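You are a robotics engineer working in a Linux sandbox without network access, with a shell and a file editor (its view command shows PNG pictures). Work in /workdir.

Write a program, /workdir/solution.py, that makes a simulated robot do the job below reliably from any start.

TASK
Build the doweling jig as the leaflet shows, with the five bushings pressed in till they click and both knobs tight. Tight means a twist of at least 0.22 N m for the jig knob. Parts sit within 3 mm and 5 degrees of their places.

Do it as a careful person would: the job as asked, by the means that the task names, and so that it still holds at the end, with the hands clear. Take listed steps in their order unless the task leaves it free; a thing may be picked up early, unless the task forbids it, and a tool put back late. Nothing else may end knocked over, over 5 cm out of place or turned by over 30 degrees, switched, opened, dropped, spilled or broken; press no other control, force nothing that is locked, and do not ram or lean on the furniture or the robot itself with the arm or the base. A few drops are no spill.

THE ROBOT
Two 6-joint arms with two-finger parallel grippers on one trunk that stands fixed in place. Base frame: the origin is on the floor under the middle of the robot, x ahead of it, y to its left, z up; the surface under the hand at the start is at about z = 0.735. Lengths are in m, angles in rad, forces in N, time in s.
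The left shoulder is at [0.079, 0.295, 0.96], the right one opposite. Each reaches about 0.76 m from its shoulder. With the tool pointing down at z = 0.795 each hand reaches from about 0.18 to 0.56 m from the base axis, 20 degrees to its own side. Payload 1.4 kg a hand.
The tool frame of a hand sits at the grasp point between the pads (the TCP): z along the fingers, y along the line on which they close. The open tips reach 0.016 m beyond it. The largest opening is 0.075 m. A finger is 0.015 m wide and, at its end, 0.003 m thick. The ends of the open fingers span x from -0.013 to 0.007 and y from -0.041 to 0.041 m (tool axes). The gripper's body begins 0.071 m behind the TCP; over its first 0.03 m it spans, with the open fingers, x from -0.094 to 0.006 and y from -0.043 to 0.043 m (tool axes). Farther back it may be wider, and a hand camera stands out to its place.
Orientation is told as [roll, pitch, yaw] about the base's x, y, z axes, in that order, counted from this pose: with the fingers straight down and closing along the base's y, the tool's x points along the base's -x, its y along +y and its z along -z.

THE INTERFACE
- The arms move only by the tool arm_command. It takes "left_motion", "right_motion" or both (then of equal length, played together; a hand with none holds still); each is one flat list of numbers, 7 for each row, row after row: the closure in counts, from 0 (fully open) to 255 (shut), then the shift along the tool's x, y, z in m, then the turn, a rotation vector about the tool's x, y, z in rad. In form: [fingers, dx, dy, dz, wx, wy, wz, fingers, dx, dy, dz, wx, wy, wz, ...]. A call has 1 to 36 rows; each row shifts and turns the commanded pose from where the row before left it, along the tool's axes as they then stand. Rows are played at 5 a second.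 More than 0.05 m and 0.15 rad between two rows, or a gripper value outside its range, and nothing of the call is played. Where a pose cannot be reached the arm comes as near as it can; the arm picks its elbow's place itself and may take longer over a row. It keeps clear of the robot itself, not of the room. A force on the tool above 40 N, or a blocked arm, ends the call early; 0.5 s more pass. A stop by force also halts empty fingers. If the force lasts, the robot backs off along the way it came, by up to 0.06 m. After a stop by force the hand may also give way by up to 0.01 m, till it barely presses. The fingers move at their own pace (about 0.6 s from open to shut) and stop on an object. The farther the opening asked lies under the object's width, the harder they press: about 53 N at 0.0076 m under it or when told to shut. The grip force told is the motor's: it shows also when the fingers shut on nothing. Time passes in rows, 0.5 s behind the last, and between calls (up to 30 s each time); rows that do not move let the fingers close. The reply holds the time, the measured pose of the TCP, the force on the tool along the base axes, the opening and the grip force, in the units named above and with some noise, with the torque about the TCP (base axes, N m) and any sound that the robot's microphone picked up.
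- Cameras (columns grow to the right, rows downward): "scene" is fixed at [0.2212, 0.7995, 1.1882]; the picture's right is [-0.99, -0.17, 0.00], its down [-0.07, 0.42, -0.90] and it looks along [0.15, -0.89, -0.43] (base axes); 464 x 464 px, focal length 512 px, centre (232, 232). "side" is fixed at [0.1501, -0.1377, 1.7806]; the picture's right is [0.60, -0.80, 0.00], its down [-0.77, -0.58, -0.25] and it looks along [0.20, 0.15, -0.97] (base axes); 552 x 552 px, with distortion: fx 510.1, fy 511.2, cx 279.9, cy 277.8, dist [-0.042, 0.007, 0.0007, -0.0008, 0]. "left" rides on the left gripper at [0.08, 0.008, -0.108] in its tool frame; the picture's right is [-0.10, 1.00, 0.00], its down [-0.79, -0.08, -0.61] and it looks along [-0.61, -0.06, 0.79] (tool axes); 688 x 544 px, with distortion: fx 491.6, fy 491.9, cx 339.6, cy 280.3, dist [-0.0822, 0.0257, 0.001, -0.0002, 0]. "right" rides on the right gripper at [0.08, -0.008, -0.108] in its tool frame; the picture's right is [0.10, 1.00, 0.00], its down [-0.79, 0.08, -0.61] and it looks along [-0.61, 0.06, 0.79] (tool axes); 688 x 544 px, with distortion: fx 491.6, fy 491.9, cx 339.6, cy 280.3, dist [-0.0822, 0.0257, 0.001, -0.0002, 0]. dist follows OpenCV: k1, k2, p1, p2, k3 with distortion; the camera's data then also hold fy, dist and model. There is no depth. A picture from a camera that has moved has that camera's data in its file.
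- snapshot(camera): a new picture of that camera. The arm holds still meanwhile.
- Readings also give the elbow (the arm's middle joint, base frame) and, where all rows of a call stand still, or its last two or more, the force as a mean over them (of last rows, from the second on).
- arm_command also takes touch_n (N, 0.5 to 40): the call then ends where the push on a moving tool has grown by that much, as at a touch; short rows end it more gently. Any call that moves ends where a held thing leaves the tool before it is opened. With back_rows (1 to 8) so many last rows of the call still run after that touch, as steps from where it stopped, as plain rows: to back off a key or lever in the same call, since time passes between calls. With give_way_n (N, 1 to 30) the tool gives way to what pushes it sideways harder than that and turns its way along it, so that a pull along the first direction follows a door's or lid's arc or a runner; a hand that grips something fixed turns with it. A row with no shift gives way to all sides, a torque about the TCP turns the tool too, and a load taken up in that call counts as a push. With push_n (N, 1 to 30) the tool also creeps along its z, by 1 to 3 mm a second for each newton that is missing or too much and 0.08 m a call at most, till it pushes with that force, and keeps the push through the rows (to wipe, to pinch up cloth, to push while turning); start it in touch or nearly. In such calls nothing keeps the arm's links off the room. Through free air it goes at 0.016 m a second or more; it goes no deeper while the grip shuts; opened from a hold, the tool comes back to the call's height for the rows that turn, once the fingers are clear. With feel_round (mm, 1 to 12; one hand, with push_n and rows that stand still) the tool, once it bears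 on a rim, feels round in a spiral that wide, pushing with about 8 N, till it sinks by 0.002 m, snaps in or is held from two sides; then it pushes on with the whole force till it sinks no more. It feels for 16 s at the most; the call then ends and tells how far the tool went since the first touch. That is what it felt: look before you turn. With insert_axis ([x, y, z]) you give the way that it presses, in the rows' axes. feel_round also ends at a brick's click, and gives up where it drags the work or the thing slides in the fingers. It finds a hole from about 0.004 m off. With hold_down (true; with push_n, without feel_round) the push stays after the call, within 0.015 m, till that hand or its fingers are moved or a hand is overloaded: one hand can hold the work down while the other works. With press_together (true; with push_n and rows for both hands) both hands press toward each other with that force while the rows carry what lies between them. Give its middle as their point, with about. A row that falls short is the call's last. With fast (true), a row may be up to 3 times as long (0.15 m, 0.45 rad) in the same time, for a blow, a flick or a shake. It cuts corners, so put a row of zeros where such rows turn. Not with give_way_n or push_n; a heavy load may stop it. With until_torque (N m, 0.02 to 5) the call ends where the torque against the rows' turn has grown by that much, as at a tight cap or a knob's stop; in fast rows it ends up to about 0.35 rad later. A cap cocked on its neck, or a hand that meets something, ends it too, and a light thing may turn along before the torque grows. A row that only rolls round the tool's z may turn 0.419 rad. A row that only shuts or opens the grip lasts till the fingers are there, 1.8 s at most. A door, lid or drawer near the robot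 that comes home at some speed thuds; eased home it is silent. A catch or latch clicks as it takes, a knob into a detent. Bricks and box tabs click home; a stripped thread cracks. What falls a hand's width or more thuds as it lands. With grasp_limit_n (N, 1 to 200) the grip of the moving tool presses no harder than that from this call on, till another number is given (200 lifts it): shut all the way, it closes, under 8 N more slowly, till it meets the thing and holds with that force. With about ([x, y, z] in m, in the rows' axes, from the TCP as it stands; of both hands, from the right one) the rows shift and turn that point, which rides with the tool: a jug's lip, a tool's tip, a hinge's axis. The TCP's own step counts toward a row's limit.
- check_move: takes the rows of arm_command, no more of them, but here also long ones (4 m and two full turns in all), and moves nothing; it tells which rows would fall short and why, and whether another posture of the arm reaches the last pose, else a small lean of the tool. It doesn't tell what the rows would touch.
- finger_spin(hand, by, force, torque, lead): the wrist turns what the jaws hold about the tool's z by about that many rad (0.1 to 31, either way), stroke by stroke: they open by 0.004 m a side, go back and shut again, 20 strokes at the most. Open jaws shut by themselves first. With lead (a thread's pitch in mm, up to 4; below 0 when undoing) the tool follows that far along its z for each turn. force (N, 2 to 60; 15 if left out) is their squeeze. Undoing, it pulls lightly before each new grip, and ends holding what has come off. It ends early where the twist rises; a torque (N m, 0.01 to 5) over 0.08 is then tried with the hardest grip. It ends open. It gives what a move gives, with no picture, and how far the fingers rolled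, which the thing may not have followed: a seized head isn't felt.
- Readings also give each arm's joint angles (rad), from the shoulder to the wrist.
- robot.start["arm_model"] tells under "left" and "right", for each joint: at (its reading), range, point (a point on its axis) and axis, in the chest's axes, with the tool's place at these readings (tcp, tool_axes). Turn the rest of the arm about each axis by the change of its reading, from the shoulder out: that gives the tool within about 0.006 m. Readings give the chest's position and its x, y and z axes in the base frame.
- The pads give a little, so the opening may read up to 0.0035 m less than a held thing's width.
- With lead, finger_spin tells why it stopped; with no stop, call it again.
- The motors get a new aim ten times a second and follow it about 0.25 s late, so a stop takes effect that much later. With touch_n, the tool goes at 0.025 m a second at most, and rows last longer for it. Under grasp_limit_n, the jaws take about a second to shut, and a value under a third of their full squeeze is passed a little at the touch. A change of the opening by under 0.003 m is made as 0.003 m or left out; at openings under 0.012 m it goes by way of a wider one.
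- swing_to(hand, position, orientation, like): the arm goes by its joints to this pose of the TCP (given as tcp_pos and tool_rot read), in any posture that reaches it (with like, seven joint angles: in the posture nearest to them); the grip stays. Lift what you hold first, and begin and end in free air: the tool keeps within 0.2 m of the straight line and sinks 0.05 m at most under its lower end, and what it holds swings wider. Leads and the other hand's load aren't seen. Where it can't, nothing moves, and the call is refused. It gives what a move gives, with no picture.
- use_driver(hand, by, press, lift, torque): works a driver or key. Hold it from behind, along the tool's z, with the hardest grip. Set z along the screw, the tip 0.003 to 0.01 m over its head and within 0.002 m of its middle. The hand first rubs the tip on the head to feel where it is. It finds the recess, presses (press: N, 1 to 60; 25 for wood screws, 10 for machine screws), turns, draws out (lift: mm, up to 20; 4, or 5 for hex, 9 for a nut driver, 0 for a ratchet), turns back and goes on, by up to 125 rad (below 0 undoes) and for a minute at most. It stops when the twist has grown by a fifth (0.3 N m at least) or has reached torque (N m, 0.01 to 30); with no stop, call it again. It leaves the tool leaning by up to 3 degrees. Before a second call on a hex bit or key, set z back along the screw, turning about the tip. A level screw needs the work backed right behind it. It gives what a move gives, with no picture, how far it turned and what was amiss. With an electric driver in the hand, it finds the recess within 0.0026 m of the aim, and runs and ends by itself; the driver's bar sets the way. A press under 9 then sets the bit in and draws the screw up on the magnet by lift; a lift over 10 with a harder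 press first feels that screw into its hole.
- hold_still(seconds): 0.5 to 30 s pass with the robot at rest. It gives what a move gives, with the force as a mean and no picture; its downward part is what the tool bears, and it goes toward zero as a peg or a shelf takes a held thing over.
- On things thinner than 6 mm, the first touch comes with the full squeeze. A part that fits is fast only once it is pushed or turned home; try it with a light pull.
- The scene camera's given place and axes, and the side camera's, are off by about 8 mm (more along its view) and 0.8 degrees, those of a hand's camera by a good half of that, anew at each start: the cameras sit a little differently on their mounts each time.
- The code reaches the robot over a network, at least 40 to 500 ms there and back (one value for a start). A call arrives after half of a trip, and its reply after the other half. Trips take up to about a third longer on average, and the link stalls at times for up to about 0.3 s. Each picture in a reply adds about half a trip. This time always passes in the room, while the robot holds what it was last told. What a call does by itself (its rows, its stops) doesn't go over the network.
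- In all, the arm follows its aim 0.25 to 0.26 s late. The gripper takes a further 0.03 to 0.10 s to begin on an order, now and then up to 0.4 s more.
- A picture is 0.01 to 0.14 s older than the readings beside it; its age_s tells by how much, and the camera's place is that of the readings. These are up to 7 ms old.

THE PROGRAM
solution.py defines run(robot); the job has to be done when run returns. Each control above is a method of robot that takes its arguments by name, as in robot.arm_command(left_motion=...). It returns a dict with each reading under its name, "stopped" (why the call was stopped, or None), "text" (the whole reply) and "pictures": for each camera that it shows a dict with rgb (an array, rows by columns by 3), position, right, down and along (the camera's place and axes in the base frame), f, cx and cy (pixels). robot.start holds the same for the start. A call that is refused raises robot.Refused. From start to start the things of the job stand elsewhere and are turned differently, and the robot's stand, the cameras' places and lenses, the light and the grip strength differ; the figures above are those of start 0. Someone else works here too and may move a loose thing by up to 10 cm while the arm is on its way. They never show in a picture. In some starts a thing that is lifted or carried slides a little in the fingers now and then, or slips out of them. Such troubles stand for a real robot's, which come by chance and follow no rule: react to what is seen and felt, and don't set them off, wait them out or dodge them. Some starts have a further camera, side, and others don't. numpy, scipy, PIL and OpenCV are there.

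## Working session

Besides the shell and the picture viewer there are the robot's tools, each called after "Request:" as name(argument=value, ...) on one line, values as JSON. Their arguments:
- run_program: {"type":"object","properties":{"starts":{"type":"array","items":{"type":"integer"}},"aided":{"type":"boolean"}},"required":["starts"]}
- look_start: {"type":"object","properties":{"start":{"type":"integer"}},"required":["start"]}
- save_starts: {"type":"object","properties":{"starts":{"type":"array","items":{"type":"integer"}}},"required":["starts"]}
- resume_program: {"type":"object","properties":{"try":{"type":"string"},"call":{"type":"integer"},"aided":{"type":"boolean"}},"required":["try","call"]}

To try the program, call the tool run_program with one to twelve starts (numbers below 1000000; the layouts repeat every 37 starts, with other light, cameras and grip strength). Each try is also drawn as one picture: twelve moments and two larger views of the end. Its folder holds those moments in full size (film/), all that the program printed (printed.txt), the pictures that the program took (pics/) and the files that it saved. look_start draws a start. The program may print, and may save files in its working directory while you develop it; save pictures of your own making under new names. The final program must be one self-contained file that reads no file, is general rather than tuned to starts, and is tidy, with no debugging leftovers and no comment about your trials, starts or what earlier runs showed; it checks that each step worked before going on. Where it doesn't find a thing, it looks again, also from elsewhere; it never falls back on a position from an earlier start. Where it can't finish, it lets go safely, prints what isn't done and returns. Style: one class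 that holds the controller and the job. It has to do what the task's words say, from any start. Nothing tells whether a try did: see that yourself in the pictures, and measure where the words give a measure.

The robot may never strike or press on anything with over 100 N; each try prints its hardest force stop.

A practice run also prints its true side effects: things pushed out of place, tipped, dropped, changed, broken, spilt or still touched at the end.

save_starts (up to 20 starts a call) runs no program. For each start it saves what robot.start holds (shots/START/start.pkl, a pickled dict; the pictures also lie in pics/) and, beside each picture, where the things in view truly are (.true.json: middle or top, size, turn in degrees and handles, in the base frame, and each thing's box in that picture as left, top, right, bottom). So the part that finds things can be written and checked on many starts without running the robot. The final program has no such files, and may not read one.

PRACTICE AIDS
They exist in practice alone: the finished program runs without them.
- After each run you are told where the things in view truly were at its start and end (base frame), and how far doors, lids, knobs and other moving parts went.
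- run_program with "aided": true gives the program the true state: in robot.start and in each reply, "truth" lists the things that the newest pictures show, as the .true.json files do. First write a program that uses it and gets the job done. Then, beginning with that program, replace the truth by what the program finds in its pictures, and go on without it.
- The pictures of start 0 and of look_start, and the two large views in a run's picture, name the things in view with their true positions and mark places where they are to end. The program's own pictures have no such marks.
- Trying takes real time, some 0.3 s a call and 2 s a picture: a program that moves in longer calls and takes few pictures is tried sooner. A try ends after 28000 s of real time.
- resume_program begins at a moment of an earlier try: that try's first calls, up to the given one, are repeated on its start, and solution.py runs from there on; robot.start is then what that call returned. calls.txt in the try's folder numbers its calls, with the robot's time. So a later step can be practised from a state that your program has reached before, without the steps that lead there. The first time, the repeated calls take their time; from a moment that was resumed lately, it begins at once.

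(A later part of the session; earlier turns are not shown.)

```bash
cd /workdir; cat dev/d_image.py dev/e_class.py
```

```text
# ---------------------------------------------------------------- pictures

TONES = np.array([[0.3, 0.5, 0.2], [0.55, -0.55, 0.0], [0.25, 0.25, -0.5]], np.float32).T
TINTS = np.array([[0.3, 0.5, 0.2], [1, -1, 0], [0, 1, -1]]).T
VIVID = np.float32([1, 5, 5])
FAINT_EDGE = 0.02
SWELL = 0.7  # by how many pixels light and blur may make a thing look larger or smaller


def develop(picture):
    """A view: the undistorted picture with its brightness and colour channels."""
    lens = np.array([[picture["f"], 0, picture["cx"]], [0, picture.get("fy", picture["f"]), picture["cy"]], [0, 0, 1]])
    rgb = cv2.undistort(np.ascontiguousarray(picture["rgb"]), lens, np.array(picture.get("dist", np.zeros(5)), float))
    grey = np.median(rgb[::8, ::8], (0, 1)) + 1
    tones = cv2.GaussianBlur(np.float32(rgb * (grey.mean() / grey)) @ TONES, (0, 0), 0.8)
    return Record(rgb=rgb, tones=tones, focal=np.diag(lens)[:2], centre=lens[:2, 2], fields={},
                  free=np.ones(rgb.shape[:2], np.uint8))


def project(view, camera, points):
    seen = local(camera, points)
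    return seen[..., :2] / np.maximum(seen[..., 2:], 1e-3) * view.focal + view.centre


def sample(image, pixels, blend=cv2.INTER_LINEAR):
    """The image's values at the pixels (rows by columns by 2); zero outside of it."""
    return cv2.remap(image, pixels.astype(np.float32).clip(-1e4, 1e4), None, blend)


def edge_weight(strength):
    return strength**2 / (strength**2 + FAINT_EDGE**2)


def edge_field(view, blur):
    """Sharp edges as vectors at twice the angle of their normal, spread by blur pixels. Colour counts for more than
    brightness: it tells steel from the bench, and shadows have none."""
    if not view.fields:
        gain = 0.125 * VIVID / (view.tones[..., :1] + 30)
        gx, gy = cv2.Sobel(view.tones, -1, 1, 0) * gain, cv2.Sobel(view.tones, -1, 0, 1) * gain
        field = np.dstack([(gx * gx - gy * gy).sum(2), 2 * (gx * gy).sum(2)])
        size, angle = np.linalg.norm(field, axis=2)**0.5 + 1e-6, np.arctan2(field[..., 1], field[..., 0]) / 2
        grid, step = np.dstack(np.indices(size.shape)[::-1]), np.dstack([np.cos(angle), np.sin(angle)])
        beside = np.array([sample(size, grid + away * step) for away in (-1, 1, -3, 3)])
        sharp = (size - beside[2:].min(0)).clip(0) * (size >= beside[:2].max(0))
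        view.fields[0] = field * (view.free * edge_weight(sharp) / size**2)[..., None]
    if blur not in view.fields:
        view.fields[blur] = cv2.GaussianBlur(view.fields[0], (0, 0), blur) * np.float32(3.5 * blur)
    return view.fields[blur]


def field_score(view, blur, pixels, normals):
    """For each row of pixels: how well they lie on edges that have these normals."""
    found = sample(edge_field(view, blur), pixels)
    return (found[..., 0] * (normals[:, 0]**2 - normals[:, 1]**2) + found[..., 1] * 2 * normals.prod(1)).clip(-0.2, 1).mean(-1)


def find_edges(view, pixels, normals, reach):
    """For each pixel: how far along its normal the best edge within reach lies, and that edge's weight."""
    steps = np.arange(-reach - 1, reach + 1.1, 0.5)
    across = pixels[:, None] + steps[:, None] * normals[:, None]
    profile = sum(sample(view.tones, across + k * (normals[:, ::-1] * (-1, 1))[:, None]) for k in (-1.3, 0, 1.3)) / 3
    slope = np.linalg.norm(profile[:, 2:] - profile[:, :-2], axis=2)
    before, middle, after, steps = slope[:, :-2], slope[:, 1:-1], slope[:, 2:], steps[2:-2]
    weight = edge_weight(middle / (profile[:, 2:-2, 0] + 30)) * ((middle >= before) & (middle > after))
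    best = np.arange(len(pixels)), (weight * middle**0.3 * np.exp(-0.5 * (steps / reach)**2)).argmax(1)
    bend = np.minimum(before[best] - 2 * middle[best] + after[best], -1e-6)
    return steps[best[1]] + np.clip(0.25 * (before[best] - after[best]) / bend, -0.3, 0.3), weight[best]


def pixel_motion(view, camera, points):
    """How the pixels of points in the base frame move (n x 2 x 6) with a motion (v, w) of these points."""
    seen = local(camera, points)
    slope = np.concatenate([np.tile(np.eye(2), (len(seen), 1, 1)), -(seen[:, :2] / seen[:, 2:])[..., None]], 2)
    slope = slope * (view.focal / seen[:, 2:])[..., None] @ camera[:3, :3].T
    return np.concatenate([slope, np.cross(points[:, None], slope)], 2)


def trace(view, camera, frame, points, tangents):
    """Edge points of a frame: their places in the base frame, their pixels and their normals in the picture."""
    points = place(frame, points)
    pixels = project(view, camera, points)
    along = project(view, camera, points + 1e-5 * tangents @ frame[:3, :3].T) - pixels
    return points, pixels, along[:, ::-1] * (-1, 1) / (np.linalg.norm(along, axis=1, keepdims=True) + 1e-15)


def in_view(view, pixels):
    return sample(view.free, pixels[None], cv2.INTER_NEAREST)[0] > 0


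def paint_out(free, pixels, rim):
    hull = cv2.convexHull(pixels.clip(-5000, 5000).round().astype(np.int32))
    cv2.fillConvexPoly(free, hull, 0)
    cv2.polylines(free, [hull], True, 0, rim)


def best_shift(view, pixels, normals, modes, random):
    """Anneals the amounts of the modes (n x 2 x k, pixels for one sigma each) that best lay the points on edges."""
    size = np.sqrt((modes**2).sum(1).mean(0)) + 1e-9
    blur = max([1] + [b for b in (2, 4, 8) if b < 0.5 * size.max()])
    tries, spread = np.zeros((1, len(size))), np.full(len(size), 1.3)
    while True:
        for count in 1200, 400:
            parents = tries[random.integers(len(tries), size=count)]
            tries = np.vstack([tries, parents + spread * random.standard_normal(parents.shape)])
            score = field_score(view, blur, pixels + np.einsum("nik,tk->tni", modes, tries, optimize=True), normals)
            tries = tries[np.argsort(0.004 * (tries**2).sum(1) - score)[:30]]
            spread = np.minimum(0.7 * blur / size, 0.7)
        if blur == 1:
            return tries[0]
        blur //= 2


# A map of the bench from above, in cells of 2.5 mm.
CELL = 2.5 * MM
BENCH = np.dstack(np.meshgrid(np.arange(0.11, 0.86, CELL), np.arange(-0.74, 0.48, CELL), indexing="ij"))


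def bench_at(height):
    return np.dstack([BENCH, np.full(BENCH.shape[:2], TABLE + height)])


def footprint_peaks(values, known, size, yaws, count):
    """The best places (score, x, y, yaw) for a rectangle that is high in the map and low all around."""
    half = int((np.hypot(*size) / 2 + 0.022) / CELL)
    cells = np.dstack(np.mgrid[-half:half + 1, -half:half + 1]) * CELL
    best, best_yaw = np.full(values.shape, -9.0), np.zeros(values.shape)
    for yaw in yaws:
        gap = (abs(cells @ rot_z(yaw)[:2, :2]) - np.array(size) / 2).max(2)
        inner, outer = gap < 0, (gap > 0.007) & (gap < 0.02)
        kernel = (inner / inner.sum() - outer / outer.sum()).astype(np.float32)
        score = cv2.filter2D(((values - 0.3) * known).astype(np.float32), -1, kernel, borderType=cv2.BORDER_CONSTANT)
        best, best_yaw = np.maximum(best, score), np.where(score > best, yaw, best_yaw)
    peaks = np.argwhere(best >= cv2.dilate(best, np.ones((9, 9))))
    return sorted(((best[i, j], *BENCH[i, j], best_yaw[i, j]) for i, j in peaks if best[i, j] > 0.1), reverse=True)[:count]


def blobs(bench, wanted):
    """The spots (x, y, 0) in the wanted part of the map where something small lies on plain bench, best first."""
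    radius = np.hypot(*np.mgrid[-20:21, -20:21]) * CELL

    def mean(values, window):
        total, count = (cv2.filter2D(np.float32(layer * bench.known), -1, window / window.sum()) for layer in (values, 1))
        return total / (count + 0.1)

    def lone(values, size, near, far):
        plain = np.maximum(bench.edgy, bench.solid) < 0.25
        return mean(values, np.exp(-(radius / size)**4)) * mean(plain, (radius > near) & (radius < far)).clip(0)**0.5

    score = np.maximum(lone(0.2 * bench.solid + 0.8 * bench.edgy, 0.014, 0.022, 0.035), 0.8 * lone(bench.solid, 0.02, 0.036, 0.05))
    peaks = np.argwhere((score >= cv2.dilate(score, np.ones((11, 11)))) & (score > 0.2) & wanted)
    return [np.r_[BENCH[i, j], 0] for i, j in sorted(peaks, key=lambda peak: -score[tuple(peak)])]


def leaflet_in(bench, behind):
    """The frame of the leaflet, which leans back from a long pale edge beyond this x, or None."""
    cells, best = np.dstack(np.mgrid[-45:46, -100:101]) * CELL, (0.3, None)
    for yaw in np.arange(-24, 25, 1.5) * DEG:
        back, along = np.moveaxis(cells @ rot_z(yaw)[:2, :2], 2, 0)
        sheet = (back > 0) & (back < 0.015) & (abs(along) < 0.21)
        around = (back > -0.02) & (back < 0.015) & (abs(along) < 0.24) & ~sheet
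        score = cv2.filter2D(np.float32(bench.pale), -1, sheet / sheet.sum() - around / around.sum(), borderType=cv2.BORDER_CONSTANT)
        score *= BENCH[..., 0] > behind
        if score.max() > best[0]:
            foot = pose((*BENCH[np.unravel_index(score.argmax(), score.shape)], TABLE), rot_z(yaw) @ rot_y(25 * DEG))
            best = score.max(), foot @ pose((0.046, 0, 0))
    return best[1]


def new_part(kind, frame=None, parent=None):
    """A thing on the bench. Its frame counts from its parent: the base frame (None), a hand or the bed."""
    return Record(identity=object(), kind=kind, shape=SHAPES.get(kind), frame=frame, parent=parent, slot=None)


def on_bench(shift, turn):
    """The spread of a pose that is free only along the bench."""
    return np.array([shift, shift, 0.4 * MM, 0.1 * DEG, 0.1 * DEG, turn])


class Mishap(Exception):
    """A step that did not work."""


class Lost(Mishap):
    """A part is no longer where it was believed to be."""

    def __init__(self, part, message):
        super().__init__(message)
        self.part = part


class JigBuilder:
    """The controller and the job."""

    def __init__(self, robot):
        self.robot, self.reading = robot, robot.start
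        self.random = np.random.default_rng(0)
        self.parts, self.closure = [], dict.fromkeys(HANDS, 0)
        self.command = {hand: self.read_tool(hand) for hand in HANDS}
        self.calibration = {hand: CALIBRATION_MEAN.copy() for hand in HANDS}
        self.slots = dict(zip(HANDS, np.arange(2 * TRUNK.stop).reshape(2, -1)))
        self.doubt = np.diag(np.tile(CALIBRATION_SPREAD**2, 2)) + np.tile(np.diag(SHARED_SPREAD**2), (2, 2))
        self.play_taken_at = {hand: self.joints(hand) for hand in HANDS}
        self.bed, self.tied = self.add(new_part("bed", pose((0, 0, TABLE))), on_bench(0.1, 0.5)), set()
        self.seats, self.shunned, self.heard = seats(), [], ""
        self.surveys, self.span, self.bench_area, self.carried = 0, (-0.3, 0.1), None, None
        self.mount = {}
        for hand in HANDS:
            picture = robot.start["pictures"][hand]
            axes = Rotation.from_matrix(np.c_[picture["right"], picture["down"], picture["along"]]).as_matrix()
            self.mount[hand] = inverse(self.read_tool(hand)) @ pose(picture["position"], axes)

    # ------------------------------------------------------------ what is believed

    def read_tool(self, hand):
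        roll, pitch, yaw = self.reading[hand + "_tool_rot"]
        return pose(self.reading[hand + "_tcp_pos"], rot_z(yaw) @ rot_y(pitch) @ rot_x(roll) @ DOWN)

    def joints(self, hand):
        return solve_joints(hand, self.read_tool(hand))

    def trunk(self, hand):
        return twisted(CHEST, self.calibration[hand][TRUNK]) @ inverse(CHEST)

    def true_chain(self, hand, joints):
        return chain(hand, joints + error_basis(hand, joints) @ self.calibration[hand], self.trunk(hand))

    def joints_for(self, hand, tool):
        """The joint readings at which the tool truly has this pose."""
        joints = solve_joints(hand, inverse(self.trunk(hand)) @ tool)
        return joints - error_basis(hand, joints) @ self.calibration[hand]

    def tool(self, hand):
        """Where the tool truly is, as far as it is known."""
        return self.true_chain(hand, self.joints(hand))[0]

    def camera_on(self, hand):
        return twisted(self.mount[hand], self.calibration[hand][MOUNT])

    def camera(self, view):
        return self.true_chain(view.hand, view.joints)[0] @ self.camera_on(view.hand)

    def origin(self, part, view=None):
        """The frame that the part's own counts from."""
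        if part.parent is None:
            return np.eye(4)
        if part.parent is self.bed:
            return self.bed.frame
        return self.true_chain(view.hand, view.joints)[0] if view and view.hand == part.parent else self.tool(part.parent)

    def where(self, part, view=None):
        return self.origin(part, view) @ part.frame

    def add(self, part, spread):
        part.slot = len(self.doubt) + np.arange(6)
        self.doubt = np.pad(self.doubt, (0, 6))
        self.parts.append(part)
        self.forget(part, spread)
        return part

    def loose(self, kind):
        """The known parts of this kind that have no seat yet."""
        return [part for part in self.parts if part.kind == kind and all(seat.part is not part for seat in self.seats)]

    def lacking(self, kind):
        """How many parts of this kind are still to be found."""
        return max(sum(seat.kind == kind for seat in self.seats), 1) - sum(part.kind == kind for part in self.parts)

    def forget(self, part, spread):
        """Starts the part's pose anew, with this spread of its shifts and turns."""
        self.doubt[part.slot] = self.doubt[:, part.slot] = 0
        self.loosen(part, spread)

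    def loosen(self, part, spread):
        self.doubt[part.slot, part.slot] += np.square(spread)

    def renew_play(self, hand, joints):
        """The farther the joints have gone, the less their last play says about the present one."""
        kept = 0.8 * np.exp(-abs(joints - self.play_taken_at[hand]).max() / 0.15)
        slot = self.slots[hand][PLAY]
        self.play_taken_at[hand] = joints
        self.calibration[hand][PLAY] *= kept
        self.doubt[slot] *= kept
        self.doubt[:, slot] *= kept
        self.doubt[slot, slot] += (1 - kept**2) * JOINT_PLAY**2

    def influence(self, view, part):
        """How the part moves (v, w) before the camera with each unknown."""
        hand, slot = view.hand, self.slots[view.hand]
        tool, points, directions = self.true_chain(hand, view.joints)
        out = np.zeros((6, len(self.doubt)))
        if part.parent != hand:
            out[:, slot] = -np.c_[np.cross(points, directions), directions].T @ error_basis(hand, view.joints)
            out[:, slot[TRUNK]] = -screws(CHEST[:3, 3], np.eye(3))
        out[:, slot[MOUNT]] = -screws(place(tool, self.camera_on(hand)[:3, 3]), tool[:3, :3])
        if part.slot is not None:
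            out[:, part.slot] = screws(self.where(part, view)[:3, 3], self.origin(part, view)[:3, :3])
        if part.parent is self.bed:
            out[:, self.bed.slot] = screws(self.bed.frame[:3, 3], np.eye(3))
        return out

    def belief(self):
        return dict(self.calibration), [part.frame for part in self.parts]

    def believe(self, belief, change):
        for hand in HANDS:
            self.calibration[hand] = belief[0][hand] + change[self.slots[hand]]
        for part, frame in zip(self.parts, belief[1]):
            part.frame = twisted(frame, change[part.slot])

    def memory(self):
        return deepcopy((self.belief(), self.doubt, self.play_taken_at))

    def recall(self, memory):
        belief, self.doubt, self.play_taken_at = deepcopy(memory)
        self.believe(belief, np.zeros(len(self.doubt)))

    # ------------------------------------------------------------ seeing

    def make_view(self, hand, picture):
        view = develop(picture)
        view.hand, view.joints, view.width = hand, self.joints(hand), self.reading[hand + "_gripper_width"]
        return view

    def mask_gripper(self, view, fingers=True):
        camera = self.camera_on(view.hand)
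        view.free[:], view.fields = 0, {}
        view.free[6:-6, 6:-6] = 1
        body = np.array([[x, y, z] for x, z in ((8, -52), (8, -95), (-70, -66)) for y in (-90, 90)]) * MM
        for corners in [body] + [finger_corners(view.width, side) for side in (-1, 1) if fingers]:
            paint_out(view.free, project(view, camera, corners), 9)

    def visible_edges(self, view, part):
        """The part's edge points and tangents that nothing known hides, in its own frame, and their share of all."""
        if part.kind == "fingers":
            return *finger_edges(view.width), 1.0
        camera, frame = self.camera(view), self.where(part, view)
        eye = camera[:3, 3]
        step = max(norm(eye - frame[:3, 3]), 0.15) / (70 if RADIUS[part.kind] > 0.05 else 180)
        points, tangents = edges_from(part.shape, local(frame, eye), step)
        spots = place(frame, points)
        shown = in_view(view, project(view, camera, spots))
        shown[shown] = ~self.hidden(spots[shown], eye, view, part)
        return points[shown], tangents[shown], shown.mean()

    def hidden(self, spots, eye, view, but=None):
        """Which of the spots lie behind the robot's plinth or a known thing."""
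        behind = crossed(PLINTH, spots, eye, 3 * MM)
        if len(spots):
            middle = spots.mean(0)
            sight, size = eye - middle, np.linalg.norm(spots - middle, axis=1).max()
            for other in self.parts:
                there = self.where(other, view)
                away = there[:3, 3] - middle
                away -= sight * np.clip(away @ sight / (sight @ sight), 0, 1)
                if other is not but and away @ away < (size + RADIUS[other.kind])**2:
                    behind |= crossed(other.shape, local(there, spots), local(there, eye))
        return behind

    def sight(self, view, part, needed=0.4):
        """Fits the part to the picture's edges and, if enough of them are there, takes in what that tells
        of the part and of the arm. Returns the share of its edges that were found."""
        before, change = self.belief(), np.zeros(len(self.doubt))
        *edges, _ = self.visible_edges(view, part)
        if len(edges[0]) < 15:
            return 0.0
        camera, influence = self.camera(view), self.influence(view, part)
        spots, pixels, normals = trace(view, camera, self.where(part, view), *edges)
        motion = pixel_motion(view, camera, spots)
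        whiten = np.linalg.cholesky(np.einsum("nik,nil->kl", motion, motion) / len(spots) + 1e-6 * np.eye(6)).T
        sizes, shapes = np.linalg.eigh(whiten @ influence @ self.doubt @ influence.T @ whiten.T)
        if sizes[-1] > 1:
            shapes, sizes = shapes[:, sizes > 0.1], np.sqrt(sizes[sizes > 0.1])
            amounts = best_shift(view, pixels, normals, motion @ np.linalg.solve(whiten, shapes * sizes), self.random)
            change = self.doubt @ influence.T @ whiten.T @ shapes @ (amounts / sizes)
        for reach in 4, 3, 3, 2, 2:
            self.believe(before, change)
            if reach != 2:
                *edges, _ = self.visible_edges(view, part)
            if len(edges[0]) < 15:
                share = 0.0
                break
            camera, influence = self.camera(view), self.influence(view, part)
            spots, pixels, normals = trace(view, camera, self.where(part, view), *edges)
            offset, weight = find_edges(view, pixels, normals, reach)
            swell = np.tanh(((pixels - pixels.mean(0)) * normals).sum(1) / 3)
            left = offset - swell * np.clip((weight * swell) @ offset / (weight @ swell**2 + 1), -SWELL, SWELL)
            share = float((weight * np.exp(-0.5 * (left / 1.2)**2)).mean())
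            weight = weight / (1 + (3 * left / reach)**2) * 4 * min(1, 40 / len(offset))
            slope = np.einsum("ni,nik->nk", normals, pixel_motion(view, camera, spots))
            weighed = slope.T * weight - np.outer(slope.T @ (weight * swell), weight * swell) / (weight @ swell**2 + (0.4 * SWELL)**-2)
            firmness, lever = weighed @ slope, self.doubt @ influence.T
            gain = lever @ np.linalg.inv(np.eye(6) + firmness @ influence @ lever)
            change = gain @ (weighed @ offset + firmness @ influence @ change)
        self.believe(before, change * (share >= needed))
        if share >= needed:
            self.doubt -= gain @ firmness @ lever.T
            self.doubt = (self.doubt + self.doubt.T) / 2
        return share

    def nudge(self, view, part, frame):
        """Takes in that the view shows the part roughly at this frame."""
        now, lever = self.where(part, view), self.doubt @ self.influence(view, part).T
        basis = screws(now[:3, 3], np.eye(3))
        rough = basis @ np.diag(np.repeat([6 * MM, 3 * DEG], 3)**2) @ basis.T
        gain = lever @ np.linalg.inv(self.influence(view, part) @ lever + rough)
        self.believe(self.belief(), gain @ basis @ twist_between(now, frame))
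        self.doubt = self.doubt - gain @ lever.T

    def fit_camera(self, views):
        """Finds how a hand's camera sits by the open fingers, which alone stay sharp in the mean of its views."""
        hand, before, fits = views[0].hand, self.memory(), []
        mean = Record(**{**vars(views[0]), "tones": np.mean([view.tones for view in views], 0), "free": views[0].free.copy()})
        for nearer in np.arange(-24, 25, 8) * MM:
            self.recall(before)
            self.calibration[hand][MOUNT][:3] = nearer * self.mount[hand][:3, 2]
            self.mask_gripper(mean, fingers=False)
            fits.append((self.sight(mean, new_part("fingers", np.eye(4), hand)) - abs(nearer), self.memory()))
        self.recall(max(fits, key=lambda fit: fit[0])[1])
        for view in views:
            self.mask_gripper(view)

    def marked(self, view, part, frame):
        """How strongly the view shows a block's marks where this frame has them; not a number if it cannot show them."""
        marks, camera = np.multiply(MARKS[part.kind], MM), self.camera(view)
        lines = place(frame, marks[:, None] + np.linspace((-7 * MM, 0, 0), (7 * MM, 0, 0), 29))
        pixels, sights = project(view, camera, lines), local(frame, camera[:3, 3]) - marks
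        shown = in_view(view, pixels.reshape(-1, 2)) & ~self.hidden(lines.reshape(-1, 3), camera[:3, 3], view, part)
        shown = shown.reshape(len(marks), -1).all(1) & (np.where(marks[:, 2], 1, -1) * sights[:, 2] > 2 * (sights**2).sum(1))
        light = np.log(sample(view.tones, pixels)[shown, :, 0] + 10)
        return np.median(np.minimum(light[:, :4].mean(1), light[:, -4:].mean(1)) - light.min(1)) if shown.any() else np.nan

    def turn_over(self, view, part):
        """Takes a block to be the other way up if its marks say so. Returns whether they did."""
        if part.kind not in MARKS:
            return False
        over = part.frame @ pose(part.shape[0].high[2] * UP, rot_x(np.pi))
        if self.marked(view, part, part.frame) < PLAIN or self.marked(view, part, over) > MARKED:
            part.frame = over
        return part.frame is over

    def fit_lengthwise(self, view, part):
        """Shifts a long part along itself to where its ends and holes fit best. Returns whether they are borne out."""
        points, tangents, _ = self.visible_edges(view, part)
        across = abs(tangents[:, 0]) < 0.7
        if across.sum() < 5 or part.parent is None and part.frame[2, 0] > 0.9:
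            return True
        frame, camera, shifts = self.where(part, view), self.camera(view), np.arange(-14, 14.1, 0.5) * MM
        spots, _, normals = trace(view, camera, frame, points[across], tangents[across])
        scores = field_score(view, 1.5, project(view, camera, spots + shifts[:, None, None] * frame[:3, 0]), normals)
        best = np.argmax(scores * (1 - abs(shifts) / 0.035))
        part.frame = part.frame @ pose((shifts[best] * (scores[best] > 0.3), 0, 0))
        return scores[best] > 0.3
```

```bash
cd /workdir; cat dev/f_find.py dev/g_move.py
```

```text
    # ------------------------------------------------------------ finding things

    def unexplained(self, view, but=()):
        """The pixels that show neither the gripper nor a known thing."""
        camera, free = self.camera(view), view.free.copy()
        for part in self.parts:
            for solid in part.shape[:1 + 4 * (part is self.bed) + 3 * (part.kind in HEADS)] * (part not in but):
                corners = place(self.where(part, view), corners_of(solid))
                if local(camera, corners)[:, 2].min() > 0.02:
                    paint_out(free, project(view, camera, corners), 7)
        return free

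    def bench_map(self, views, height, but=()):
        """Seen from above: how much the bench at this height looks like wood or any solid thing, how pale and how rich
        in edges it is, and where that is known. Things already found are left out."""
        points = bench_at(height)
        total = np.zeros((*points.shape[:2], 5), np.float32)
        for view in views:
            camera = self.camera(view)
            free = view.unexplained = self.unexplained(view, but)
            pixels, away = project(view, camera, points), camera[:3, 3] - points
            distance = np.linalg.norm(away, axis=2)
            weight = sample(free, pixels, cv2.INTER_NEAREST) * (away[..., 2] > 0.5 * distance) * away[..., 2] / distance**3
            weight[weight > 0] *= ~crossed(PLINTH, points[weight > 0], camera[:3, 3], 5 * MM)
            if weight.any():
                colour = np.log(sample(cv2.blur(view.rgb, (3, 3)), pixels) + np.float32(10))
                warmth, light = colour[..., 0] - colour[..., 2], colour[..., 1]
                warmth -= np.percentile(warmth[weight > 0], 15)
                light -= np.median(light[(weight > 0) & (warmth < 0.04)])
                edges = sample(cv2.GaussianBlur(np.linalg.norm(edge_field(view, 0), axis=2)**2, (0, 0), 3), pixels)
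                layers = np.dstack([(warmth - 0.07) / 0.08, (light - 0.18) / 0.1, (-light - 0.25) / 0.2, 7 * edges, np.ones_like(light)])
                total += weight[..., None] * layers.clip(0, 1)
        warm, pale, dark, edgy = (total[..., :4] / (total[..., 4:] + 1e-9)).transpose(2, 0, 1)
        return Record(wood=np.maximum(warm, pale), solid=np.maximum(warm, dark), pale=pale, edgy=edgy, known=total[..., 4] > 0)

    def bed_guesses(self, view):
        """The frames at which the bed may lie, by the patches of wood in a view."""
        bench = self.bench_map([view], 0.02, but=self.parts)
        peaks = footprint_peaks(bench.wood, bench.known, (0.285, 0.115), np.arange(0, np.pi, 4 * DEG), 2)
        frames = [pose((x, y, TABLE), rot_z(turn)) for _, x, y, yaw in peaks for turn in (yaw, yaw + np.pi)]
        return [frame for frame in frames + [self.bed.frame] if frame[:3, 0] @ self.bed.frame[:3, 0] > 0.5] if self.tied else frames

    def find_bed(self, views):
        """Finds the bed, and which way round it lies, in the views of one hand, whose own errors may still be unknown.
        Of the guesses that fit one view it keeps the one that the others bear out best."""
        def fit(view):
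            self.renew_play(view.hand, view.joints)
            return self.sight(view, self.bed, 0.5), len(self.visible_edges(view, self.bed)[0])

        before, guesses, best = self.memory(), [], (0.68, None)
        for view, frame in [(view, frame) for view in views for frame in self.bed_guesses(view)]:
            self.bed.frame = self.bed.frame if self.tied else frame
            self.nudge(view, self.bed, frame)
            guesses.append((fit(view), view, self.memory()))
            self.recall(before)
        for first, seen_in, memory in sorted(guesses, key=lambda guess: -guess[0][0] * guess[0][1] / (guess[0][1] + 15))[:5]:
            self.recall(memory)
            shares, counts = np.transpose([first] + [fit(view) for view in views if view is not seen_in])
            if shares @ counts / (counts.sum() + 40) > best[0]:
                best = shares @ counts / (counts.sum() + 40), self.memory()
        self.recall(best[1] or before)
        if best[1]:
            self.tied.add(views[0].hand)
        for view in views:
            view.fields = {}

    def best_views(self, views, spot, count=3):
        """The views that show this spot of the bench best."""
        around = spot + 0.014 * np.array([[0, 0, 0], [1, 0, 0], [-1, 0, 0], [0, 1, 0], [0, -1, 0]])
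        rated = []
        for view in views:
            camera = self.camera(view)
            eye = camera[:3, 3]
            shown = in_view(view, project(view, camera, around))
            shown[shown] = ~self.hidden(around[shown], eye, view)
            if shown.sum() >= 3:
                rated.append((shown.mean()**2 * (eye[2] - spot[2])**0.5 / norm(eye - spot)**1.5, len(rated), view))
        return [view for rating, _, view in sorted(rated, reverse=True)[:count] if rating > 0.45 * max(rated)[0]]

    def match(self, views, kind, frames, reach, together=True):
        """Shifts each frame along the bench, by up to reach, to where its edges fit best: (score, frame), best first."""
        shifts, found = np.mgrid[-7:8, -7:8].reshape(2, -1).T * reach / 7, []
        for frame in frames:
            scores, total = [np.zeros(len(shifts))], 20
            for view in views:
                (*edges, shown), camera = self.visible_edges(view, new_part(kind, frame)), self.camera(view)
                if len(edges[0]) >= 15:
                    spots, pixels, normals = trace(view, camera, frame, *edges)
                    moved = pixels + np.einsum("nik,tk->tni", pixel_motion(view, camera, spots)[..., :2], shifts)
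                    blur = 3 if reach / 7 * view.focal[0] / norm(camera[:3, 3] - frame[:3, 3]) > 2.4 else 1.5 if together else 1
                    scores.append(field_score(view, blur, moved, normals) * len(spots))
                    total += len(spots) * (1 if kind in FOOTPRINTS else max(1, 0.8 / shown))
            score = np.sum(scores, 0)
            found.append(((score.max() if together else np.max(scores, 1).sum()) / total, shifted(frame, np.r_[shifts[score.argmax()], 0])))
        return sorted(found, key=lambda pair: -pair[0])

    def surroundings(self, view, kind, frame):
        """How many stray edges lie just around the thing, how much better it stands out from the bench than its
        border does, and its colour against the bench: lightness, redness and yellowness, as logs of ratios."""
        camera = self.camera(view)
        eye, outside = local(frame, camera[:3, 3]), np.ones_like(view.free)
        for solid in SHAPES[kind]:
            if solid.kind != "ring":
                paint_out(outside, project(view, camera, place(frame, corners_of(solid))), 1)
        scale = view.focal[0] / norm(eye)
        x, y, width, height = cv2.boundingRect(1 - outside)
        box = np.s_[max(y - 45, 0):y + height + 45, max(x - 45, 0):x + width + 45]
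        out, inward = (cv2.distanceTransform(mask, cv2.DIST_L2, 3) for mask in (outside[box], 1 - outside[box]))
        free, colour = view.unexplained[box] > 0, np.log(cv2.blur(view.rgb[box], (3, 3)) + 8.0) @ TINTS
        own, border = free & (inward > 0.8 * MM * scale), free & (out > 1.5 + MM * scale) & (out < 1.5 + 5 * MM * scale)
        ground = colour[free & (out > 8 * MM * scale) & (out < 45)]
        if min(own.sum(), border.sum(), len(ground)) < 10:
            return np.full(5, np.nan)
        colour -= np.median(ground[ground[:, 1] + ground[:, 2] <= np.median(ground[:, 1] + ground[:, 2])], 0)
        odd = np.minimum(np.linalg.norm(colour / (0.6, 0.035, 0.045), axis=2), 1)
        stray = (np.linalg.norm(edge_field(view, 0)[box][border], axis=1)**4).sum() / ((out > 0) & (out < 1.2)).sum()
        return np.r_[stray, odd[own].mean() - odd[border].mean(), np.median(colour[own], 0)]

    def identify(self, views, kind, frames, reach):
        """The likeliest place of a thing of this kind that lies about like one of the frames: its score and frame."""
        best = Record(score=-1.0, kind=kind, frame=frames[0])
        coarse = self.match(views, kind, frames, reach)
        for score, frame in coarse[:6]:
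            if score > max(0.12, coarse[0][0] - 0.15):
                turns = np.linspace(-6, 6, 5) * DEG * np.sqrt(min(1, 0.03 / RADIUS[kind])) if len(frames) > 1 else [0]
                score, frame = self.match(views, kind, [twisted(frame, np.r_[np.zeros(5), turn]) for turn in turns], 2.5 * MM, False)[0]
                looks = np.array([self.surroundings(view, kind, frame) for view in views])
                if np.isfinite(looks).any() and not self.taken(frame):
                    looks = np.nanmean(looks, 0)
                    low, high = np.reshape(COLOURS[kind], (3, 2)).T
                    off_colour = np.maximum(np.maximum(low - looks[2:], looks[2:] - high), 0) @ (0.4, 1.5, 1.2)
                    total = score * (1 + 1.4 * looks[1]) - 0.22 * looks[0] - off_colour
                    if total > best.score:
                        best = Record(score=total, kind=kind, frame=frame, feat=np.r_[score,0,off_colour,looks])
        return best

    def best_sightings(self, views, spot, kinds, ways=1):
        """For each kind and way to rest: how well it explains what these views show at a spot. Best first."""
        views = self.best_views(views, spot + (TABLE + 0.01) * UP)
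        found = [self.identify(views, kind, laid_out(way, spot), 0.014 + 0.005 * (RADIUS[kind] > 0.035))
                 for kind in kinds for way in RESTS[kind][:ways]]
        return sorted(found, key=lambda sighting: -sighting.score)

    def taken(self, frame):
        """Whether a known thing is already there."""
        spot = place(frame, [(0, 0, 2 * MM)])
        return any(distance_to(part.shape, local(self.where(part), spot))[0] < 6 * MM for part in self.parts)

    def accept(self, views, sighting):
        """Takes the sighted thing into what is believed."""
        part = self.add(new_part(sighting.kind, sighting.frame), on_bench(2 * MM, 0.1 * MM / RADIUS[sighting.kind] * 12))
        for view in self.best_views(views, sighting.frame[:3, 3] + 0.02 * UP, 3 + 5 * (part.kind in FOOTPRINTS)):
            self.renew_play(view.hand, view.joints)
            self.sight(view, part, 0.55)
        for view in views:
            view.unexplained = self.unexplained(view)
        self.span = min(self.span[0], part.frame[1, 3]), max(self.span[1], part.frame[1, 3])

    def find_large(self, views, ways=1):
        """Finds the long parts and the holder."""
        bench = self.bench_map(views, 0.012)
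        for kind in filter(self.lacking, FOOTPRINTS):
            peaks = footprint_peaks(bench.wood, bench.known, FOOTPRINTS[kind], np.arange(0, np.pi, 4 * DEG), 4)
            found = [self.identify(self.best_views(views, np.array([x, y, TABLE + 0.02])), kind,
                                   [pose((x, y, 0), rot_z(yaw + turn * DEG)) @ way.frame for turn in range(-6, 7, 2)], 0.011)
                     for _, x, y, yaw in peaks for way in RESTS[kind][:min(ways, 3)]]
            best = max(found, key=lambda sighting: sighting.score, default=None)
            if best and best.score > SURE:
                self.accept(views, best)

    def find_small(self, views, ways=1, count=60, looks=8):
        """Finds the small parts that are lacking; goes for a close look at those that the views leave in doubt."""
        def kinds():
            return [kind for kind in RESTS if kind not in FOOTPRINTS and self.lacking(kind)]

        bench = self.bench_map(views, 0.008)
        wanted = (abs(BENCH - self.bed.frame[:2, 3]) < (0.4, 0.56)).all(2) & (BENCH[..., 0] < 0.78)
        doubtful = []
        for rank, spot in enumerate(blobs(bench, wanted)[:count]):
            for best in self.best_sightings(views, spot, kinds(), ways)[:1]:
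                if best.score > SURE:
                    self.accept(views, best)
                elif best.score > 0.2:
                    doubtful.append((best.score - 0.004 * rank, best.frame))
        for _, frame in sorted(doubtful, key=lambda pair: -pair[0]):
            if looks and kinds() and not self.taken(frame):
                looks -= 1
                for view in self.look_at(frame[:3, 3], 0.1):
                    best = self.best_sightings([view], frame[:3, 3] * (1, 1, 0), kinds(), ways)[0]
                    if best.score > LIKELY:
                        self.accept([view], best)

    def survey(self, ways=1):
        """Looks over the whole bench with both hands, each time from somewhat other places."""
        offset, views = SURVEY_OFFSETS[self.surveys % len(SURVEY_OFFSETS)], []
        for hand in HANDS:
            self.set_jaws(hand, OPEN)
            if self.surveys:
                self.park(hand)
        self.surveys += 1
        for lookouts in zip(*LOOKOUTS.values()):
            aims = {hand: within_range(hand, pose(np.add(at[:3], offset), rot_z(at[4]) @ rot_y(at[3]) @ DOWN))
                    for hand, at in zip(HANDS, lookouts)}
            self.play({hand: self.rows(hand, [aim], straight=False) for hand, aim in aims.items()}, rest=2)
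            views += [self.look(hand) for hand in HANDS]
        for hand in HANDS[::-1]:
            own = [view for view in views if view.hand == hand]
            if self.surveys == 1:
                self.fit_camera(own)
            self.find_bed(own)
        views = [view for view in views if view.hand in self.tied]
        if views:
            leaflet = leaflet_in(self.bench_map(views, 0), self.bed.frame[0, 3] + 0.12)
            if leaflet is not None and self.lacking("leaflet"):
                self.add(new_part("leaflet", leaflet), np.zeros(6))
            self.find_large(views, ways)
            self.find_small(views, ways)

    # ------------------------------------------------------------ moving

    def call(self, control, **arguments):
        try:
            self.reading = getattr(self.robot, control)(**arguments)
        except self.robot.Refused as refusal:
            raise Mishap(f"a move was refused ({refusal})") from refusal
        self.heard += "".join(line for line in self.reading["text"].splitlines() if line.startswith("heard"))
        return self.reading["stopped"]

    def as_read(self, hand, tool):
        """What the tool reads when it truly has this pose."""
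        return chain(hand, self.joints_for(hand, tool))[0]

    def loaded(self, hand, tool, point, force):
        """The joints to command so that the soft arm, held at this pose, pushes on a point with this force."""
        joints = self.joints_for(hand, tool)
        _, points, directions = self.true_chain(hand, joints)
        return joints + np.cross(directions, point - points) @ force / STIFFNESS

    def rows(self, hand, aims, step=0.045, straight=True, fast=False):
        """Rows that lead the hand's command through these poses, straight or by its joints."""
        here, rows = self.command[hand], []
        for aim in aims:
            start, whole, joints = here, twist_between(here, aim), solve_joints(hand, np.array([here, aim]))
            longest = np.array([step, 0.148]) * (2.2 if fast else 1)
            count = int(max(np.linalg.norm(whole.reshape(2, 3), axis=1) / longest)) + 1
            while True:
                way = [start] + [twisted(start, whole * share) if straight else chain(hand, (1 - share, share) @ joints)[0]
                                 for share in np.arange(1, count) / count] + [aim]
                steps = np.array([twist_between(np.eye(4), inverse(a) @ b) for a, b in zip(way, way[1:])])
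                if (np.linalg.norm(steps.reshape(-1, 2, 3), axis=2) < longest * (1.08, 1)).all():
                    break
                count, straight = count + 1, straight or count > 80
            here, rows = aim, rows + steps.tolist()
        return rows

    def play(self, rows, rest=1, **options):
        """Plays rows ({hand: rows}) and a few still ones behind them. Returns why it stopped early, or None."""
        count = max(map(len, rows.values())) + rest
        for first in range(0, count, 36):
            batch = {hand: np.array((own + [[0.0] * 6] * count)[:count][first:first + 36]) for hand, own in rows.items()}
            motions = {hand + "_motion": np.insert(own, 0, self.closure[hand], 1).ravel().tolist() for hand, own in batch.items()}
            stopped = self.call("arm_command", **motions, **options)
            for hand, own in batch.items():
                for row in own:
                    self.command[hand] = self.command[hand] @ pose(row[:3], rot(row[3:]))
                if stopped or "out of reach" in self.reading["text"]:
                    self.command[hand] = self.read_tool(hand)
            if stopped and self.carried and "left the tool" in stopped:
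                raise Lost(self.carried.part, f"the {self.carried.part.kind} slipped out")
            if stopped:
                return stopped

    def steer(self, hand, aims, step=0.015, rest=1):
        """Moves the command on by as much as the tool has to go to pass through these true poses."""
        here = self.read_tool(hand)
        aims = [twisted(here, self.lead(hand) + twist_between(here, self.as_read(hand, aim))) for aim in aims]
        return self.play({hand: self.rows(hand, aims, step)}, rest)

    def lead(self, hand):
        """How far the command is shifted and turned beyond the tool; the soft arm pushes in proportion."""
        return twist_between(self.read_tool(hand), self.command[hand])

    def relax(self, hand):
        """Takes the command back to where the tool is."""
        self.play({hand: self.rows(hand, [self.read_tool(hand)], 0.02)})

    def look(self, hand):
        view = self.make_view(hand, self.robot.snapshot(camera=hand)["pictures"][hand])
        self.renew_play(hand, view.joints)
        self.mask_gripper(view)
        view.unexplained = self.unexplained(view)
        return view

    def set_jaws(self, hand, width):
        self.closure[hand] = float(np.clip(255 * (1 - width / OPEN), 0, 255))

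    def work_jaws(self, hand, width):
        self.set_jaws(hand, width)
        self.play({hand: []}, rest=2)
        return self.reading[hand + "_gripper_width"]

    def lifted(self, hand, tool, points, height):
        """A pose in reach, about above this one, at which all the hand's points are so high over the bench."""
        raised = shifted(tool, UP * max(TABLE + height - place(tool, points)[:, 2].min(), 0))
        inward = (shoulder(hand) - tool[:3, 3]) * (1, 1, 0)
        tries = np.array([shifted(raised, inward / norm(inward) * pull) for pull in (0, 0.02, 0.05, 0.08, -0.03, 0.12, -0.07, 0.16)])
        return tries[np.argmax(np.minimum(self.margin(hand, tries), 0.08))]

    def travel(self, hand, goal):
        """Takes the hand and what it holds through free air to this pose."""
        held = self.held_by(hand)
        points, slack = gripper_points(max(self.reading[hand + "_gripper_width"], OPEN * (1 - self.closure[hand] / 255)))
        for part in held:
            body = points_on(part.shape)
            points, slack = np.vstack([points, place(part.frame, body)]), np.r_[slack, np.full(len(body), 2 * MM)]
        start, best = self.tool(hand), None
        for height in 0, 0.08, 0.14, 0.18, 0.23:
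            stops = [self.lifted(hand, end, points, height) for end in (start, goal) if height] + [goal]
            postures = [self.joints(hand)] + [self.joints_for(hand, stop) for stop in stops]
            way = np.array([self.true_chain(hand, joints)[0] for a, b in zip(postures, postures[1:])
                            for joints in np.linspace(a, b, 2 + int(abs(b - a).max() / 0.04))])
            swept = points @ way[:, :3, :3].swapaxes(1, 2) + way[:, None, :3, 3]
            room = self.room(swept, slack, held)
            needed = np.min([room[end] + np.linalg.norm((swept - swept[end]) * (0.7, 0.7, 0.1), axis=2).min(1) for end in (0, -1)], 0)
            spare = min((room - np.minimum(needed, 0.028)).min() + 3 * MM, 0)
            if best is None or spare > best[0]:
                best = spare, stops
            if spare == 0:
                break
        stops = [stop for stop, last in zip(best[1], [start] + best[1]) if stop is goal or norm(twist_between(last, stop)) > 5 * MM]
        if self.play({hand: self.rows(hand, np.repeat([self.as_read(hand, stop) for stop in stops], 2, 0), straight=False)}, rest=0):
            raise Mishap(f"the {hand} arm was stopped on its way")
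        if norm(self.lead(hand)[:3]) > 0.025:
            self.command[hand] = self.read_tool(hand)

    def settle(self, hand, aim, across, along, points=((0, 0, 0.01),), step=0.015):
        """Works the soft arm up to this pose, till these points of the tool's frame are near enough across and along
        the vertical. Each try allows a little more. Returns whether it got there."""
        for allowed in np.linspace(1, 3, 9):
            miss = place(self.tool(hand), points) - place(aim, points)
            if norm(self.lead(hand)[:3]) > 0.014:
                self.relax(hand)
                raise Mishap(f"something is in the way of the {hand} hand")
            if np.hypot(miss[:, 0], miss[:, 1]).max() < allowed * across and abs(miss[:, 2]).max() < allowed * along:
                return True
            self.steer(hand, [aim], step)
        return False

    def park(self, hand):
        """Takes the hand out of the way."""
        parked = pose((0.24, 0.42 * SIDE[hand], 0.99), rot_z(0.5 * SIDE[hand]) @ DOWN)
        if norm(self.tool(hand)[:3, 3] - parked[:3, 3]) > 0.04:
            self.travel(hand, parked)

    def go_to(self, hand, goal):
        self.park(HANDS[hand == "left"])
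        self.travel(hand, goal)

    def look_at(self, spot, distance):
        """Points a hand at the spot from about this far and takes a view, if any pose allows it."""
        tools = np.concatenate([facing(spot, ALL_ROUND, range(-45, 31, 15)) @ pose((0, 0, -away)) for away in (distance, distance + 0.04)])
        options = []
        for hand in HANDS:
            eyes = (tools @ self.mount[hand])[:, :3, 3]
            steep = (eyes - spot)[:, 2] / np.linalg.norm(eyes - spot, axis=1)
            way = abs(solve_joints(hand, tools) - self.joints(hand)).max(1)
            costs = self.rate(hand, tools, OPEN, None, 0.02) + 4 * (1 - steep) + 0.15 * way + 8 * np.linalg.norm(eyes - spot, axis=1)
            options += [(costs[index], hand, index, eyes[index]) for index in np.flatnonzero(np.isfinite(costs))]
        around = spot + 0.012 * np.array([[1, 0, 0.5], [-1, 0, 0.5], [0, 1, 0.5], [0, -1, 0.5]])
        options = [(cost + self.hidden(around, eye, None).sum(), hand, index) for cost, hand, index, eye in sorted(options)[:60]]
        if not options:
            return []
        _, hand, index = min(options)
        self.set_jaws(hand, OPEN)
        self.go_to(hand, tools[index])
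        self.play({hand: []}, rest=1)
        return [self.look(hand)]
```

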